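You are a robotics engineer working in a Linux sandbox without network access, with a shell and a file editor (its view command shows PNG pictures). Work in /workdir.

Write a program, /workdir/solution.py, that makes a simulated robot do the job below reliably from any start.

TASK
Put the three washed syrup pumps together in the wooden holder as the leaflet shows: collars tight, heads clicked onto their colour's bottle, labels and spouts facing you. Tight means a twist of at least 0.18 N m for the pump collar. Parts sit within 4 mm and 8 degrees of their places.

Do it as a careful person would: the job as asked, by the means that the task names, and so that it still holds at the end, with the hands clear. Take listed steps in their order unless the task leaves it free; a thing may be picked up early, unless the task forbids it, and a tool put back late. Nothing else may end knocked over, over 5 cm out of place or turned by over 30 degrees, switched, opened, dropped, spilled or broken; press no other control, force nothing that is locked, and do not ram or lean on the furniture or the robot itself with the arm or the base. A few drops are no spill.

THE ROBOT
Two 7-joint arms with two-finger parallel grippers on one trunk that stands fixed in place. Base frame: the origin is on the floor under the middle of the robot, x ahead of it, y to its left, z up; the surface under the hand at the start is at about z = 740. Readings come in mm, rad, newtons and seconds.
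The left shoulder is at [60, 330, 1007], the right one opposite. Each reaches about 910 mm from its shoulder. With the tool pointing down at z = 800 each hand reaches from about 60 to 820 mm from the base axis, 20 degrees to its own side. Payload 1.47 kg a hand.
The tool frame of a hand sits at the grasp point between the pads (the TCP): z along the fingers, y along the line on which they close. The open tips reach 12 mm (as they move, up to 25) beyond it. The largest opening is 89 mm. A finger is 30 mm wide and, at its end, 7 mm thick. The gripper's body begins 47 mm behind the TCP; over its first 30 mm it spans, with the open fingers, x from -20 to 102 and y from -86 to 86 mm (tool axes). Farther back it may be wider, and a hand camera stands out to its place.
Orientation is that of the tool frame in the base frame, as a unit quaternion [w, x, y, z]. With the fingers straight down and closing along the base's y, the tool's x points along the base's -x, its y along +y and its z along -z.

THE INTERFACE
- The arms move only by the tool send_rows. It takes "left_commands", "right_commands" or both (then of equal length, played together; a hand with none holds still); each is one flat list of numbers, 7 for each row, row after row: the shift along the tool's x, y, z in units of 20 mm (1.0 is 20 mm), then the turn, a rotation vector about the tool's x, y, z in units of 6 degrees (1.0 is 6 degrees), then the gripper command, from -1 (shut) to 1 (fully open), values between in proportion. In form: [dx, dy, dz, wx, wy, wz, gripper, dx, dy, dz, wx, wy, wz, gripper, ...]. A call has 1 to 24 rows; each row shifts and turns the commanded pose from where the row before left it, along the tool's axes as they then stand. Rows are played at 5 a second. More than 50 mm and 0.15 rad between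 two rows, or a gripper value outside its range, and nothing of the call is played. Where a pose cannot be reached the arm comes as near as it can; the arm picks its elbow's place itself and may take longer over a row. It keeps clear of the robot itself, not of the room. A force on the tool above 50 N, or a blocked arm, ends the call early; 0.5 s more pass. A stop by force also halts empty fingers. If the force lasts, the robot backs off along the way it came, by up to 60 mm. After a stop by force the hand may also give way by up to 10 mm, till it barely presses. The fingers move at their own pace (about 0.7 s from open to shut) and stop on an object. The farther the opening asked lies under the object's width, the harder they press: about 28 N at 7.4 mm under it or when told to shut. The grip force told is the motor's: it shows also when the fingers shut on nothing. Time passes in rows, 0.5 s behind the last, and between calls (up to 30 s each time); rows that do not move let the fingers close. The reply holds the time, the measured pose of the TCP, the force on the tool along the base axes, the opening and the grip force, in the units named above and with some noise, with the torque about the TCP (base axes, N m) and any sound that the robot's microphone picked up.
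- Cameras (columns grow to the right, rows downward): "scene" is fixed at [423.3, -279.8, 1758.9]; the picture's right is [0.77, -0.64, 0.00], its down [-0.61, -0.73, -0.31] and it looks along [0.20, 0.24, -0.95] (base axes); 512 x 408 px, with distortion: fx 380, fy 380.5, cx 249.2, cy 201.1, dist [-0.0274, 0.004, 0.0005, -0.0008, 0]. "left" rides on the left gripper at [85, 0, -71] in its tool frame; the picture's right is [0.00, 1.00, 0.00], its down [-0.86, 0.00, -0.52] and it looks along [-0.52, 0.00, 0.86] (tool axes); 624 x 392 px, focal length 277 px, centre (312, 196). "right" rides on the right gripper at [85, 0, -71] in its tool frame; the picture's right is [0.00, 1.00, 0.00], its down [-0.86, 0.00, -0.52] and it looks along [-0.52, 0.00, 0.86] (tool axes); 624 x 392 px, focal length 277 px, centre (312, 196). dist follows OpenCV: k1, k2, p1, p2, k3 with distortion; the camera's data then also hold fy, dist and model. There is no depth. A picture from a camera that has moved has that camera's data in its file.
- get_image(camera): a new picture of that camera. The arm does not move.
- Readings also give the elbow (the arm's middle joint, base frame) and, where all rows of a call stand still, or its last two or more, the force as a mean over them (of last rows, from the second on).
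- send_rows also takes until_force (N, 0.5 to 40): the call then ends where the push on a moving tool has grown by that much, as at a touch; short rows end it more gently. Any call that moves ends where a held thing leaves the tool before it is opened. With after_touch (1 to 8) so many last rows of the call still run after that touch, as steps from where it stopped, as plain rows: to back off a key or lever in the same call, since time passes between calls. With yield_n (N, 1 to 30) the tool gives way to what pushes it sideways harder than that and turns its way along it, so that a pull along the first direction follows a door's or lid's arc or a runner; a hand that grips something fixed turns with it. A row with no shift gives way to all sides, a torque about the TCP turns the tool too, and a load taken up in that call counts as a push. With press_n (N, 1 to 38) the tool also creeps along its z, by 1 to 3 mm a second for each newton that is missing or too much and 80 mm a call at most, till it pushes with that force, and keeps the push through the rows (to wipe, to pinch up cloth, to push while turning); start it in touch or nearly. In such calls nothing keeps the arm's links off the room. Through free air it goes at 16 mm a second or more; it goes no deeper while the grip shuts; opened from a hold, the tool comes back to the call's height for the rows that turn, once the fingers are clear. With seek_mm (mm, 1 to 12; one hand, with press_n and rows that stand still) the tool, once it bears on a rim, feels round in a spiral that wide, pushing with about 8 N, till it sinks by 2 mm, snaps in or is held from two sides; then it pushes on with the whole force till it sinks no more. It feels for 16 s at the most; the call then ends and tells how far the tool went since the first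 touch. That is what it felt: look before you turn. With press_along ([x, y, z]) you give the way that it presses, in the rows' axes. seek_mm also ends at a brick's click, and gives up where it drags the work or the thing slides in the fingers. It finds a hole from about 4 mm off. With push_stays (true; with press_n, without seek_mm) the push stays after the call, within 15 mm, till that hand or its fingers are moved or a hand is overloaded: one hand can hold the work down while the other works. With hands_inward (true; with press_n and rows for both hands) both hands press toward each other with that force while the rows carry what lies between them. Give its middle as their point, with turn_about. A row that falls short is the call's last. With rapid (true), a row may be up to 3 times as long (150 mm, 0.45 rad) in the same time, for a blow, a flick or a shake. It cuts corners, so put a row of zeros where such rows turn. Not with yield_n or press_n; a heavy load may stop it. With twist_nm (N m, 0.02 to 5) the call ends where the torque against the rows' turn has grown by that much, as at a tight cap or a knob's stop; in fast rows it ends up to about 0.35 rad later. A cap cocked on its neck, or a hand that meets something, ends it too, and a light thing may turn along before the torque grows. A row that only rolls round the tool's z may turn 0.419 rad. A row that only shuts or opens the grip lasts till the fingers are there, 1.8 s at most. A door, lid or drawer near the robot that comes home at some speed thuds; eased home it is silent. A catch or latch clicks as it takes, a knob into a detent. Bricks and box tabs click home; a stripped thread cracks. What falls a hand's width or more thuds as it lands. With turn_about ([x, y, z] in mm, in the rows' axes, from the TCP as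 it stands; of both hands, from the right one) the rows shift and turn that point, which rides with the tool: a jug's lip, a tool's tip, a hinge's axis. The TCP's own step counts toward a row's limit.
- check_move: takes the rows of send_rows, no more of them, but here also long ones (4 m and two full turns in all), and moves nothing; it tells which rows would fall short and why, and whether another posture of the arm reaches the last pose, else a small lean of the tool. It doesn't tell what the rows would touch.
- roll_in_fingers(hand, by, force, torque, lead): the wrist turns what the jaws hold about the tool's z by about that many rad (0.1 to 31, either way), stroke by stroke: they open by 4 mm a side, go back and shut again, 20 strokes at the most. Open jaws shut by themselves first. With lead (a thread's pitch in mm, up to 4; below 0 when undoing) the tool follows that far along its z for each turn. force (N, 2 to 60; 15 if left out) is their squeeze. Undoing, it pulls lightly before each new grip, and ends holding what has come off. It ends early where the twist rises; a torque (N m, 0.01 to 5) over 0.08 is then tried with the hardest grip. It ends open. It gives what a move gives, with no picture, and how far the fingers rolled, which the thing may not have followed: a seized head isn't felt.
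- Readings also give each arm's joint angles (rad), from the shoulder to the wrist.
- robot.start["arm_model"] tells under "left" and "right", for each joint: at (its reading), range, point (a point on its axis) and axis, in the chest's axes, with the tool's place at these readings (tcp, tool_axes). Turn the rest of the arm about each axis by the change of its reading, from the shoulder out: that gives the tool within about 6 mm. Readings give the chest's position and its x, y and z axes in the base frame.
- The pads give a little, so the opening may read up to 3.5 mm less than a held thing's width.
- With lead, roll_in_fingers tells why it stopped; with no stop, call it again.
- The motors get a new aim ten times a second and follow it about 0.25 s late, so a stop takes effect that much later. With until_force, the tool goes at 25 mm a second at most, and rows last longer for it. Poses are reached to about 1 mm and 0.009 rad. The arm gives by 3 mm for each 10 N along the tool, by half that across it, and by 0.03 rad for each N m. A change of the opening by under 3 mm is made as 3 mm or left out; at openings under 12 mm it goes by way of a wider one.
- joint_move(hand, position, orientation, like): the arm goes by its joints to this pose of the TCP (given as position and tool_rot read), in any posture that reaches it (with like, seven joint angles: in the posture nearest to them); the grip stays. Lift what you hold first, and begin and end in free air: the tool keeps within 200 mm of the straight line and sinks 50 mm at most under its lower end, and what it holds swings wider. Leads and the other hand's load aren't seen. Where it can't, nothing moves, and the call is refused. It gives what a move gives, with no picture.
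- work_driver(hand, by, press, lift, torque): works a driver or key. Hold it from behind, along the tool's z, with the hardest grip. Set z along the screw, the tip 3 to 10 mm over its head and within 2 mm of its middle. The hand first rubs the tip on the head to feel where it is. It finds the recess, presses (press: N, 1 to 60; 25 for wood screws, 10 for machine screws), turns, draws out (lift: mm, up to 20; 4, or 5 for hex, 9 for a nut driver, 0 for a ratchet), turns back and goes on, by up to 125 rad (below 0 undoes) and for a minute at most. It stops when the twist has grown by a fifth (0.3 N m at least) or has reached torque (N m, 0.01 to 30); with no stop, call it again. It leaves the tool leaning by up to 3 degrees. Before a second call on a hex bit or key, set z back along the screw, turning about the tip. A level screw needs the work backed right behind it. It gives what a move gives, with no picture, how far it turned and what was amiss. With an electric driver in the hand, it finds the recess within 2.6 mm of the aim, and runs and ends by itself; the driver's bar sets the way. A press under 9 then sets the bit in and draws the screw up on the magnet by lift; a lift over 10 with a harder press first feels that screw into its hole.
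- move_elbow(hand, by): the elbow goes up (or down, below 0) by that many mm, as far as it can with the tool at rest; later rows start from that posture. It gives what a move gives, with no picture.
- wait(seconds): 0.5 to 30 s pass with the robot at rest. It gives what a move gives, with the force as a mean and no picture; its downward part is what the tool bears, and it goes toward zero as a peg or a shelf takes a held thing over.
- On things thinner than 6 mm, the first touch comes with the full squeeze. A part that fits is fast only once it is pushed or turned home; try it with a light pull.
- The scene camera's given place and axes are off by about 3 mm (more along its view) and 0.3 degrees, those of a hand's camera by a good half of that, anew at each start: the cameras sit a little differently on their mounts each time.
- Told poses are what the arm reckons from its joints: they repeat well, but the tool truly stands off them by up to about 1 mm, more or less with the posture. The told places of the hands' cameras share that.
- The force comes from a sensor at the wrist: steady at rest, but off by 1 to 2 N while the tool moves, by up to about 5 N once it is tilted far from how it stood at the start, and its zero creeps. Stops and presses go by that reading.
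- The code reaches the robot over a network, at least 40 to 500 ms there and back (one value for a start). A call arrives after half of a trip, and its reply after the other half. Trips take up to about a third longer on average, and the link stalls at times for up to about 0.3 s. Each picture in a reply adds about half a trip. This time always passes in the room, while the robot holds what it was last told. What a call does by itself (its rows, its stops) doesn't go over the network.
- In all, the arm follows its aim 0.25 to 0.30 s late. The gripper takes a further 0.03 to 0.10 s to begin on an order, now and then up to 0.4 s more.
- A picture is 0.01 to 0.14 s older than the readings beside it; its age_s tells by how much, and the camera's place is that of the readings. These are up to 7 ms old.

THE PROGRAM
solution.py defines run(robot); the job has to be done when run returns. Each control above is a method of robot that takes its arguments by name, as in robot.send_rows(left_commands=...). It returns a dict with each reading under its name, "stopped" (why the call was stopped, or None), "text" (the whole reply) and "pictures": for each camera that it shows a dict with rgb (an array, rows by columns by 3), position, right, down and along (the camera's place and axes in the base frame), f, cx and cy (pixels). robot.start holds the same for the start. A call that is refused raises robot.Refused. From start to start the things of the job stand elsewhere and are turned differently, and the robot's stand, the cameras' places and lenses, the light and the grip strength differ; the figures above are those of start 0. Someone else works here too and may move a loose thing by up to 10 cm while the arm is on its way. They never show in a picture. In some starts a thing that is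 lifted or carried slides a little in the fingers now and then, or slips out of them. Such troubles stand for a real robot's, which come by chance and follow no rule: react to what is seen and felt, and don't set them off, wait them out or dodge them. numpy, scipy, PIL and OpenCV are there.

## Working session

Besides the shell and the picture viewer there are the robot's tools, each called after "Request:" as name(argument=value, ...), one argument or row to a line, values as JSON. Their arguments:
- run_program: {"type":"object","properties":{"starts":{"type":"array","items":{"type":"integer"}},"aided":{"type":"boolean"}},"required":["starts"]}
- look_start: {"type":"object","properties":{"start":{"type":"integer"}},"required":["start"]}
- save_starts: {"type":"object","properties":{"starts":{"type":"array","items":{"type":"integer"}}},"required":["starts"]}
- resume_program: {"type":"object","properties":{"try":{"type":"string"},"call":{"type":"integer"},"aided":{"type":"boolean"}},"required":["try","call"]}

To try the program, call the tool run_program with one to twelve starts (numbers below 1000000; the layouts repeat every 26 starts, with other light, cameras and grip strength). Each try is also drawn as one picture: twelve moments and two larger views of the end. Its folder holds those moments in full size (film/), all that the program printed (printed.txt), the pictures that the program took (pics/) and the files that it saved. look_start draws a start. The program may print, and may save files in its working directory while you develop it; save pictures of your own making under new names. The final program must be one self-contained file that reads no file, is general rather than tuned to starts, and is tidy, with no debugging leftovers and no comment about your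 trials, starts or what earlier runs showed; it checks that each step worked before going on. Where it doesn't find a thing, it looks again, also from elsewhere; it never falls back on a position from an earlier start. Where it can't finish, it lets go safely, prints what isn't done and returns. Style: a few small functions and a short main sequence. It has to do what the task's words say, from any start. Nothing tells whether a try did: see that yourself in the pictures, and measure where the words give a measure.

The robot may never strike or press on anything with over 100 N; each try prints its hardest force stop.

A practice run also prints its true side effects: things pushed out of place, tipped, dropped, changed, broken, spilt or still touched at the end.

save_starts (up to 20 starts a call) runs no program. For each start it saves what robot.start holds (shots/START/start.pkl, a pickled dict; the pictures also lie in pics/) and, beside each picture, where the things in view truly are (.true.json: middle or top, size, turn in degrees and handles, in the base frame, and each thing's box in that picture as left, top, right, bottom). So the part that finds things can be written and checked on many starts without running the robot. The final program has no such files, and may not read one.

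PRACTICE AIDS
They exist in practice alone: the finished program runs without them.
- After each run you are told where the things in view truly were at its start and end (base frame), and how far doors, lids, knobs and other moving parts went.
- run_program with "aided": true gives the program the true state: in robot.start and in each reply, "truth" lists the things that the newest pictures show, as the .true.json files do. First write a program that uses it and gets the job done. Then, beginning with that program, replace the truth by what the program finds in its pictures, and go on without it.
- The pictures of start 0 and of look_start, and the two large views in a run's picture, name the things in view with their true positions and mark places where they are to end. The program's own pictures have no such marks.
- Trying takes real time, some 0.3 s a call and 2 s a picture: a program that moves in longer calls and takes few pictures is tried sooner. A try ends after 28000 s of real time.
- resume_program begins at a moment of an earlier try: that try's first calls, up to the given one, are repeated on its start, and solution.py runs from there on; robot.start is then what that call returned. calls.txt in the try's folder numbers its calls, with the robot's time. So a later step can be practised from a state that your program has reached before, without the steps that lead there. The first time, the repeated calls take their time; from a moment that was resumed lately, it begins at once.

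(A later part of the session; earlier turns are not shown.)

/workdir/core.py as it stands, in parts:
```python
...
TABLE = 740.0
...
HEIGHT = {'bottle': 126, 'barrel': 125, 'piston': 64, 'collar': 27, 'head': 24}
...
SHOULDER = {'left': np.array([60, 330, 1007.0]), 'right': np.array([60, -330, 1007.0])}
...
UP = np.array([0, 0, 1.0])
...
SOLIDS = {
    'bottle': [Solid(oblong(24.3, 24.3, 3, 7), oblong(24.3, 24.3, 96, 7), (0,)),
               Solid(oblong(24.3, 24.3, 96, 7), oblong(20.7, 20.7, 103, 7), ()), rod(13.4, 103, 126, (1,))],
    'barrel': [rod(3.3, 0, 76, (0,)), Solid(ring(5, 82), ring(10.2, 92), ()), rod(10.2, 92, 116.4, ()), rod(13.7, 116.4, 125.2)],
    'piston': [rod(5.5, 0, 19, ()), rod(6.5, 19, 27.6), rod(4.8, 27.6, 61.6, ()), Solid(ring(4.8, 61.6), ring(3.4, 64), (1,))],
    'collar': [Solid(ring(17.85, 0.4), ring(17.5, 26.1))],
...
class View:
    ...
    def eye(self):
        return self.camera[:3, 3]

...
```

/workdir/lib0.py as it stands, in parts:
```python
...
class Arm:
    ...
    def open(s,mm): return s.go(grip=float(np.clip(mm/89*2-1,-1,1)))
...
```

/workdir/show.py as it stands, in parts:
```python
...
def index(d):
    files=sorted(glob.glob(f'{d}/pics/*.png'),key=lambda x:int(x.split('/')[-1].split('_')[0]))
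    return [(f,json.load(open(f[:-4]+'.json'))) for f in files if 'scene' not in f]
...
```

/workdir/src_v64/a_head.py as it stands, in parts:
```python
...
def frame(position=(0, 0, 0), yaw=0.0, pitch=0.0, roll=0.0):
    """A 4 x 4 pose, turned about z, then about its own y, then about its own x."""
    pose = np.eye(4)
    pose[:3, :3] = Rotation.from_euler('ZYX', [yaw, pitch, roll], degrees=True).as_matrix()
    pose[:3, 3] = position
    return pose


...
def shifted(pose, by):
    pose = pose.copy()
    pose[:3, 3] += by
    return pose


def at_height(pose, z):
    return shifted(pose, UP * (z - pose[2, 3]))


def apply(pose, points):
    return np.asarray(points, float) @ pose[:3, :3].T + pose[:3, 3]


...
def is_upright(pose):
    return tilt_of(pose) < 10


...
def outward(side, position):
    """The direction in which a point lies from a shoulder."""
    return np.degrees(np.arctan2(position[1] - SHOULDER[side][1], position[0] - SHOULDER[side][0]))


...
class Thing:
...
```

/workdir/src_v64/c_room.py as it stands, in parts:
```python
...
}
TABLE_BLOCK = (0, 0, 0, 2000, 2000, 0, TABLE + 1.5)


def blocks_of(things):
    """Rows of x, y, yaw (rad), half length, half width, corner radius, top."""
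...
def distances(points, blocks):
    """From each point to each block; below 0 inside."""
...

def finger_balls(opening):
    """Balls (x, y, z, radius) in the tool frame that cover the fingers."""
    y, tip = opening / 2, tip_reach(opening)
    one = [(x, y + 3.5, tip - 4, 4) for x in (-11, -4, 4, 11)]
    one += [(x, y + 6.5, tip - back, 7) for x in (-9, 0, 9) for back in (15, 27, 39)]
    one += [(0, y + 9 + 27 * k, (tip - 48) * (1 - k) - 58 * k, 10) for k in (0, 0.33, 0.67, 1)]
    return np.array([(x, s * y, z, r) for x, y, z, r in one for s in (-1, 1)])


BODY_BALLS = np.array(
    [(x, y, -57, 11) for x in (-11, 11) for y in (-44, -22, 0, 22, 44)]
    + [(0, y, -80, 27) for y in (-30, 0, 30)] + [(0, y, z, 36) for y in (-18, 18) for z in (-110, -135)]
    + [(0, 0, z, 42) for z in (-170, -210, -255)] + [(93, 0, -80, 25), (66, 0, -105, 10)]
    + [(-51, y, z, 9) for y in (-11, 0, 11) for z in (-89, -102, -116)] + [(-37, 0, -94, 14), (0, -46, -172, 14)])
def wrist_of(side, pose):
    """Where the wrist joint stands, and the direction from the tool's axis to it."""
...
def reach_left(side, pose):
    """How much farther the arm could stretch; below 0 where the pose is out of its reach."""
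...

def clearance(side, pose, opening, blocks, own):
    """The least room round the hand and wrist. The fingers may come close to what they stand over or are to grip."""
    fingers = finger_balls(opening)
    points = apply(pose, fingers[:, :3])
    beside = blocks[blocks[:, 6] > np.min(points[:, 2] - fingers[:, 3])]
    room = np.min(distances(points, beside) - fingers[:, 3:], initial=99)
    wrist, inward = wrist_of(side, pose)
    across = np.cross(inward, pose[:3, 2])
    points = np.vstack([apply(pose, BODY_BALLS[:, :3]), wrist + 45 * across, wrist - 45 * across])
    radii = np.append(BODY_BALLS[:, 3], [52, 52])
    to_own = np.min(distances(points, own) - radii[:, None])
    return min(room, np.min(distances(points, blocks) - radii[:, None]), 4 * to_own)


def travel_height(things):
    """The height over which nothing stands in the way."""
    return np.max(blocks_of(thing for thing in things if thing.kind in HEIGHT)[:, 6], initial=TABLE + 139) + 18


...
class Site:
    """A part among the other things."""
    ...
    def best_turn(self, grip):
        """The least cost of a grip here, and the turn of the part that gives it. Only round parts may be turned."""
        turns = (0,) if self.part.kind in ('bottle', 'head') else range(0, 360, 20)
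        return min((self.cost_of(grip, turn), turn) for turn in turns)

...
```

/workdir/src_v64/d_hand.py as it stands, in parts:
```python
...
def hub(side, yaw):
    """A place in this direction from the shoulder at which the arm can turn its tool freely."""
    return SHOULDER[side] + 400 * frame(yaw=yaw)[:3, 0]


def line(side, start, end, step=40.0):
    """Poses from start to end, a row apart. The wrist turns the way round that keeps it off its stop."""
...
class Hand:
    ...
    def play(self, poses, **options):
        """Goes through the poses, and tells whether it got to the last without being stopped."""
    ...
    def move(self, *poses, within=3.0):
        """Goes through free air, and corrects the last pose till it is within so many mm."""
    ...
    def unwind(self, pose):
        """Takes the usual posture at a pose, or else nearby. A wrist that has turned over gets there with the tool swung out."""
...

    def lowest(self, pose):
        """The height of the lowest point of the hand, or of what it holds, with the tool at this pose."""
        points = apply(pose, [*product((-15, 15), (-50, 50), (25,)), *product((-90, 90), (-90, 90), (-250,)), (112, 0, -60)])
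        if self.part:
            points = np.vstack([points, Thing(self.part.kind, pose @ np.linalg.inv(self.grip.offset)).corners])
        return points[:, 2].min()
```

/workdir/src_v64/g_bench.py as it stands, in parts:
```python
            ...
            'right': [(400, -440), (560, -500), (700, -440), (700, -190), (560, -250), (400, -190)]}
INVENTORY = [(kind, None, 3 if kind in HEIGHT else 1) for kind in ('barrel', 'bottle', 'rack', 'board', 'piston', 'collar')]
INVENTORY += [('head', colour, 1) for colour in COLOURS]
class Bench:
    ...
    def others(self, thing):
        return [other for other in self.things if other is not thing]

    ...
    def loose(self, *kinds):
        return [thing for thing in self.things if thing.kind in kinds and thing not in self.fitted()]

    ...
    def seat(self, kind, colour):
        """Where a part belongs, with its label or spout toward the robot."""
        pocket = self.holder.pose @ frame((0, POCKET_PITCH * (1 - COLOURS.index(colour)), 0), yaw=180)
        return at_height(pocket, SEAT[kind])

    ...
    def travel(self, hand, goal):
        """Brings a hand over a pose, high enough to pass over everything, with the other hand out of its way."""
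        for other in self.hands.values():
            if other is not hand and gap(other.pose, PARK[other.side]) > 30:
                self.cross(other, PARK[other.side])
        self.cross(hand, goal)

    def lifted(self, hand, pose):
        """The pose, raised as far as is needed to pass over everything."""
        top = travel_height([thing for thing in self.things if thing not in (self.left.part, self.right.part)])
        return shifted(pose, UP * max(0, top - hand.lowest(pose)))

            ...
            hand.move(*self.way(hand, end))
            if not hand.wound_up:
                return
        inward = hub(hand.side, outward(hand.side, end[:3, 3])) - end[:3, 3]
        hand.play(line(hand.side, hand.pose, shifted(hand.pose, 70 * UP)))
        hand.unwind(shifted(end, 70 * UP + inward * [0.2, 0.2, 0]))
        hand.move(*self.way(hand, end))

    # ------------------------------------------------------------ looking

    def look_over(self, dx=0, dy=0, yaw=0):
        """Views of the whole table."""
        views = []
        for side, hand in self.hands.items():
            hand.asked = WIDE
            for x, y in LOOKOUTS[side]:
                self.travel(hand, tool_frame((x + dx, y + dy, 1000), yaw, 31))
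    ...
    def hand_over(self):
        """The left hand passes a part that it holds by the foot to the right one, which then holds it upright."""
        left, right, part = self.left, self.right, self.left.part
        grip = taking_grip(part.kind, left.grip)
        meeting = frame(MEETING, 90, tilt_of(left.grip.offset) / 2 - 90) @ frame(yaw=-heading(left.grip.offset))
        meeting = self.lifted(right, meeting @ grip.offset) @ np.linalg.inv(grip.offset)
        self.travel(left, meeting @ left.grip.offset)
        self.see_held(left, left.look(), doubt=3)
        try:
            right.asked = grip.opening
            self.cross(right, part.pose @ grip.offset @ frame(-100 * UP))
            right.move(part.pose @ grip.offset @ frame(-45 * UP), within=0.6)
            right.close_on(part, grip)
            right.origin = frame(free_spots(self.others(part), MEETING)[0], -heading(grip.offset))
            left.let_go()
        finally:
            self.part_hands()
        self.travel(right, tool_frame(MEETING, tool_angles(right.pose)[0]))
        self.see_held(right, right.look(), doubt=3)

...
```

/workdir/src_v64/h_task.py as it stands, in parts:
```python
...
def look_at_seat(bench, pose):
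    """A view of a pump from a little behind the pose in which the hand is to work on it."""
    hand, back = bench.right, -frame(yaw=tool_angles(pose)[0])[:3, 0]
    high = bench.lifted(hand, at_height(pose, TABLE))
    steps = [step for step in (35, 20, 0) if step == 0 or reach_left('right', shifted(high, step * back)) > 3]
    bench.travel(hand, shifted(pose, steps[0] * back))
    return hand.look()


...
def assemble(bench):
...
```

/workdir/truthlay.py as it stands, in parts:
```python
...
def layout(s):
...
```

```bash
cd /workdir && export OMP_NUM_THREADS=1 OPENBLAS_NUM_THREADS=1; python - <<'E'
p='src/c_room.py';s=open(p).read()
old=s[s.index('def clearance(side, pose, opening, blocks, own):'):s.index('def travel_height(things):')]
new='''def body_balls(side, pose):
    """Balls in the base frame that cover the gripper's body and the wrist."""
    wrist, inward = wrist_of(side, pose)
    across = 45 * np.cross(inward, pose[:3, 2])
    return np.vstack([placed(pose, BODY_BALLS), (*(wrist + across), 52), (*(wrist - across), 52)])


def clearance(side, pose, opening, blocks, own):
    """The least room round the hand and wrist. The fingers may come close to what they stand over or are to grip."""
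    fingers, body = placed(pose, finger_balls(opening)), body_balls(side, pose)
    beside = blocks[blocks[:, 6] > np.min(fingers[:, 2] - fingers[:, 3])]
    return min(room_round(fingers, beside), room_round(body, blocks), 4 * room_round(body, own))


def lift_over(balls, blocks):
    """How far the balls have to be raised to pass over small things anywhere, and over the blocks that stand near."""
    beside = distances(balls[:, :3] * [1, 1, 0], blocks) - balls[:, 3:]
    tops = np.maximum(blocks[:, 6] - 2.5 * np.maximum(beside - 30, 0), TABLE + HEIGHT['collar'])
    return np.max(tops.T + OVERHEAD - balls[:, 2] + balls[:, 3])


'''
s=s.replace(old,new)
s=s.replace('''initial=TABLE + 139) + 18''','''initial=TABLE + 139) + OVERHEAD''')
s=s.replace('''TABLE_BLOCK = (0, 0, 0, 2000, 2000, 0, TABLE + 1.5)
''','''TABLE_BLOCK = (0, 0, 0, 2000, 2000, 0, TABLE + 1.5)
OVERHEAD = 18  # the room that is kept on passing over a thing
''')
s=s.replace('''def finger_balls(opening):''','''def room_round(balls, blocks):
    return np.min(distances(balls[:, :3], blocks) - balls[:, 3:], initial=999)


def placed(pose, balls):
    return np.column_stack([apply(pose, balls[:, :3]), balls[:, 3]])


def finger_balls(opening):''')
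open(p,'w').write(s)

p='src/d_hand.py';s=open(p).read()
s=s.replace('''    def lowest(self, pose):''','''    def laden_balls(self, pose):
        """Balls that cover the hand and what it holds, with the tool at this pose."""
        points = np.vstack([np.vstack(np.linspace(*solid.ends, 3)) for solid in SOLIDS[self.part.kind]])
        load = placed(pose @ np.linalg.inv(self.grip.offset), np.pad(points, ((0, 0), (0, 1))))
        return np.vstack([load, placed(pose, finger_balls(self.grip.width)), body_balls(self.side, pose)])

    def lowest(self, pose):''')
open(p,'w').write(s)

p='src/g_bench.py';s=open(p).read()
old=s[s.index('    def lifted(self, hand, pose):'):s.index('    # ------------------------------------------------------------ looking')]
new='''    def not_held(self, things):
        return [thing for thing in things if thing not in (self.left.part, self.right.part)]

    def aloft(self, hand, pose):
        """The pose, raised as far as is needed to pass over everything."""
        return shifted(pose, UP * max(0, travel_height(self.not_held(self.things)) - hand.lowest(pose)))

    def lifted(self, hand, pose):
        """The same, but an upright part goes no higher than it has to. Loose bottles, which get moved, have a wide berth."""
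        high = self.aloft(hand, pose)
        if not hand.part or not is_upright(hand.part.pose):
            return high
        berths = blocks_of(self.not_held(self.loose('bottle'))) + (0, 0, 0, BERTH, BERTH, BERTH, 0)
        lift = lift_over(hand.laden_balls(pose), np.vstack([blocks_of(self.not_held(self.things)), berths]))
        return at_height(pose, min(pose[2, 3] + max(0, lift), high[2, 3]))

    def way(self, hand, end):
        """Poses that lead a hand up and over the things to the end; by way of its hub where it lacks the reach."""
        start = self.lifted(hand, hand.pose)
        via = hub(hand.side, outward(hand.side, start[:3, 3] / 2 + end[:3, 3] / 2))
        direct = min(reach_left(hand.side, pose) for pose in line(hand.side, start, end)) >= -1
        stops = [start] + [shifted(pose, (via - pose[:3, 3]) * [1, 1, 0]) for pose in (start, end) if not direct] + [end]
        return [start] + [self.lifted(hand, pose) for a, b in zip(stops, stops[1:]) for pose in line(hand.side, a, b)]

    def cross(self, hand, goal):
        with suppress(Short):
            hand.move(*self.way(hand, self.lifted(hand, goal)))
            if not hand.wound_up:
                return
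        end = self.aloft(hand, goal)
        inward = hub(hand.side, outward(hand.side, end[:3, 3])) - end[:3, 3]
        hand.play(line(hand.side, hand.pose, shifted(self.aloft(hand, hand.pose), 70 * UP)))
        hand.unwind(shifted(end, 70 * UP + inward * [0.2, 0.2, 0]))
        hand.move(*self.way(hand, end))

'''
s=s.replace(old,new)
s=s.replace("INVENTORY = [","BERTH = 70  # the room that is added round a loose bottle\nINVENTORY = [",1)
s=s.replace("meeting = self.lifted(right,","meeting = self.aloft(right,")
open(p,'w').write(s)

p='src/h_task.py';s=open(p).read()
s=s.replace("high = bench.lifted(hand, at_height(pose, TABLE))","high = bench.aloft(hand, at_height(pose, TABLE))")
s=s.replace("bench.travel(hand, shifted(pose, steps[0] * back))","bench.travel(hand, shifted(high, steps[0] * back))")
open(p,'w').write(s)
E
./build.sh
cat > t_low.py <<'E'
from t_plan import *
import t_plan
class H(Hand):
    def __init__(s,side): s.side=side;s.part=None;s.P=np.eye(4)
    pose=property(lambda s:s.P)
    def rise(s,by): s.P=shifted(s.P,UP*by)
    def let_go(s): s.part=None
    def press(s,z): return True
stats=[]
def record(b,hand,goal,what):
    if not is_upright(hand.part.pose): return
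    stops=b.way(hand,b.lifted(hand,goal));path=[p for a,c in zip(stops,stops[1:]) for p in line(hand.side,a,c)]
    fine=[p for a,c in zip(stops,stops[1:]) for p in line(hand.side,a,c,8)];blocks=blocks_of(b.not_held(t for t in b.things if t.kind!='leaflet'))
    foot=[(p@np.linalg.inv(hand.grip.offset))[2,3]-TABLE for p in path];full=travel_height(b.not_held(b.things))-TABLE
    stats.append((what+' '+hand.part.kind,np.mean(foot),foot[-1],full,min(room_round(hand.laden_balls(p),blocks) for p in fine),min(reach_left(hand.side,p) for p in path),len(path)))
class F(Fake):
    def __init__(s,T): super().__init__(T);s.hands={k:H(k) for k in SHOULDER};s.left,s.right=s.hands.values()
    def take(s,part,grip): super().take(part,grip);s.hands[grip.side].P=part.pose@grip.offset
    def lift(s,hand): hand.rise(30)
    def set_down(s,hand,pose): record(s,hand,pose@hand.grip.offset,'relay');super().set_down(hand,pose)
    def hand_over(s): super().hand_over();s.right.P=s.right.part.pose@s.right.grip.offset
    def find_again(s,p): pass
def ins(b,colour):
    h=b.right;p=h.part;seat=b.seat(p.kind,colour);c,t=Site(Thing(p.kind,seat),b.others(p)).best_turn(h.grip)
    record(b,h,b.aloft(h,seat@frame(yaw=t)@h.grip.offset),'seat');p.pose=seat
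core.insert=ins;core.BERTH=float(sys.argv[1])
for s in range(0,26,2):
    b=F(truthlay.layout(s));b.relays=0;assemble(b)
for k in sorted({r[0] for r in stats}):
    a=np.array([r[1:] for r in stats if r[0]==k]);print(k,len(a),'mean/end/full',a[:,:3].mean(0),'min room',a[:,3].min().round(),'min reach',a[:,4].min().round(),'rows',a[:,5].mean().round())
E
(python t_low.py 70 > /tmp/a.txt 2>&1 &  python t_low.py 0 > /tmp/b.txt 2>&1; wait); cat /tmp/a.txt /tmp/b.txt
for f in runs/06[2-5]*/log.txt; do awk '/\] (set_down|insert|hand_over)/{h=1} /open [1-9]|TROUBLE/{h=0} h&&/posture|wound/{print FILENAME,$0}' $f; done | cut -c1-130 | head -20
```

```text
relay bottle 24 mean/end/full [ 82.  45. 157.] min room 18.0 min reach 46.0 rows 11.0
relay collar 25 mean/end/full [ 90.  47. 190.] min room 17.0 min reach 32.0 rows 12.0
relay head 31 mean/end/full [107.  80. 200.] min room 18.0 min reach 36.0 rows 13.0
seat barrel 39 mean/end/full [154. 157. 157.] min room 18.0 min reach 34.0 rows 8.0
seat bottle 39 mean/end/full [115. 154. 157.] min room 18.0 min reach 25.0 rows 15.0
seat collar 39 mean/end/full [147. 191. 191.] min room 18.0 min reach 34.0 rows 9.0
seat head 39 mean/end/full [163. 199. 199.] min room 18.0 min reach 30.0 rows 15.0
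seat piston 39 mean/end/full [132. 180. 180.] min room 16.0 min reach 35.0 rows 10.0
relay bottle 24 mean/end/full [ 71.  42. 157.] min room 18.0 min reach 46.0 rows 11.0
relay collar 25 mean/end/full [ 90.  47. 190.] min room 17.0 min reach 32.0 rows 12.0
relay head 31 mean/end/full [107.  80. 200.] min room 18.0 min reach 36.0 rows 13.0
seat barrel 39 mean/end/full [154. 157. 157.] min room 18.0 min reach 34.0 rows 8.0
seat bottle 39 mean/end/full [110. 154. 157.] min room 17.0 min reach 25.0 rows 15.0
seat collar 39 mean/end/full [147. 191. 191.] min room 18.0 min reach 34.0 rows 9.0
seat head 39 mean/end/full [163. 199. 199.] min room 18.0 min reach 30.0 rows 15.0
seat piston 39 mean/end/full [132. 180. 180.] min room 16.0 min reach 35.0 rows 10.0
runs/062_start569/log.txt [46 93s]   wound right [ 2.5  0.8 -1.5  2.5  1.2  0.1 -0. ]
runs/062_start569/log.txt [47 94s]   wound right [ 2.6  1.  -1.8  2.5  1.   0.3  0. ]
runs/062_start569/log.txt [48 99s]   posture right [ 376.   -84.7 1137. ] [ 0.3 -0.2  0.3  1.8  0.1  1.6 -0.1]
runs/063_start512/log.txt [473 1114s]   wound left [ 2.3 -0.7 -1.3  2.1 -0.7  1.3  0.6]
runs/063_start512/log.txt [474 1115s]   wound left [ 2.3 -0.7 -1.2  1.9 -0.6  1.5  0.5]
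runs/063_start512/log.txt [475 1118s]   posture left [ 397.9   56.2 1029.6] [ 0.3 -0.2  0.3  2.   0.   1.3 -0. ]
runs/065_start525/log.txt [502 1110s]   wound left [ 2.3 -0.7 -1.4  2.1 -0.7  1.3  0.5]
runs/065_start525/log.txt [503 1112s]   wound left [ 2.3 -0.6 -1.2  1.9 -0.6  1.5  0.5]
runs/065_start525/log.txt [504 1115s]   posture left [ 398.    56.4 1029.4] [ 0.3 -0.2  0.4  2.   0.1  1.3 -0. ]
runs/065_start526/log.txt [739 1818s]   wound left [ 0.5 -0.1  0.1  2.3 -3.  -0.1  3. ]
runs/065_start526/log.txt [740 1819s]   wound left [ 0.4 -0.2  0.2  2.2 -2.9 -0.3  2.9]
runs/065_start526/log.txt [741 1821s]   posture left [ 386.6   99.  1137. ] [ 0.5 -0.7 -0.1  2.5 -2.4 -0.2  2.2]
runs/065_start526/log.txt [742 1823s]   wound left [ 1.  -0.2 -0.5  2.4 -2.5 -0.1  2.3]
runs/065_start526/log.txt [744 1825s]   wound left [ 1.  -0.2 -0.5  2.4 -2.5 -0.1  2.3]
runs/065_start526/log.txt [746 1834s]   wound left [ 2.5 -0.6 -2.1  2.5 -2.8  0.6  2.3]
runs/065_start526/log.txt [747 1835s]   wound left [ 2.5 -0.6 -2.1  2.5 -2.8  0.6  2.3]
```

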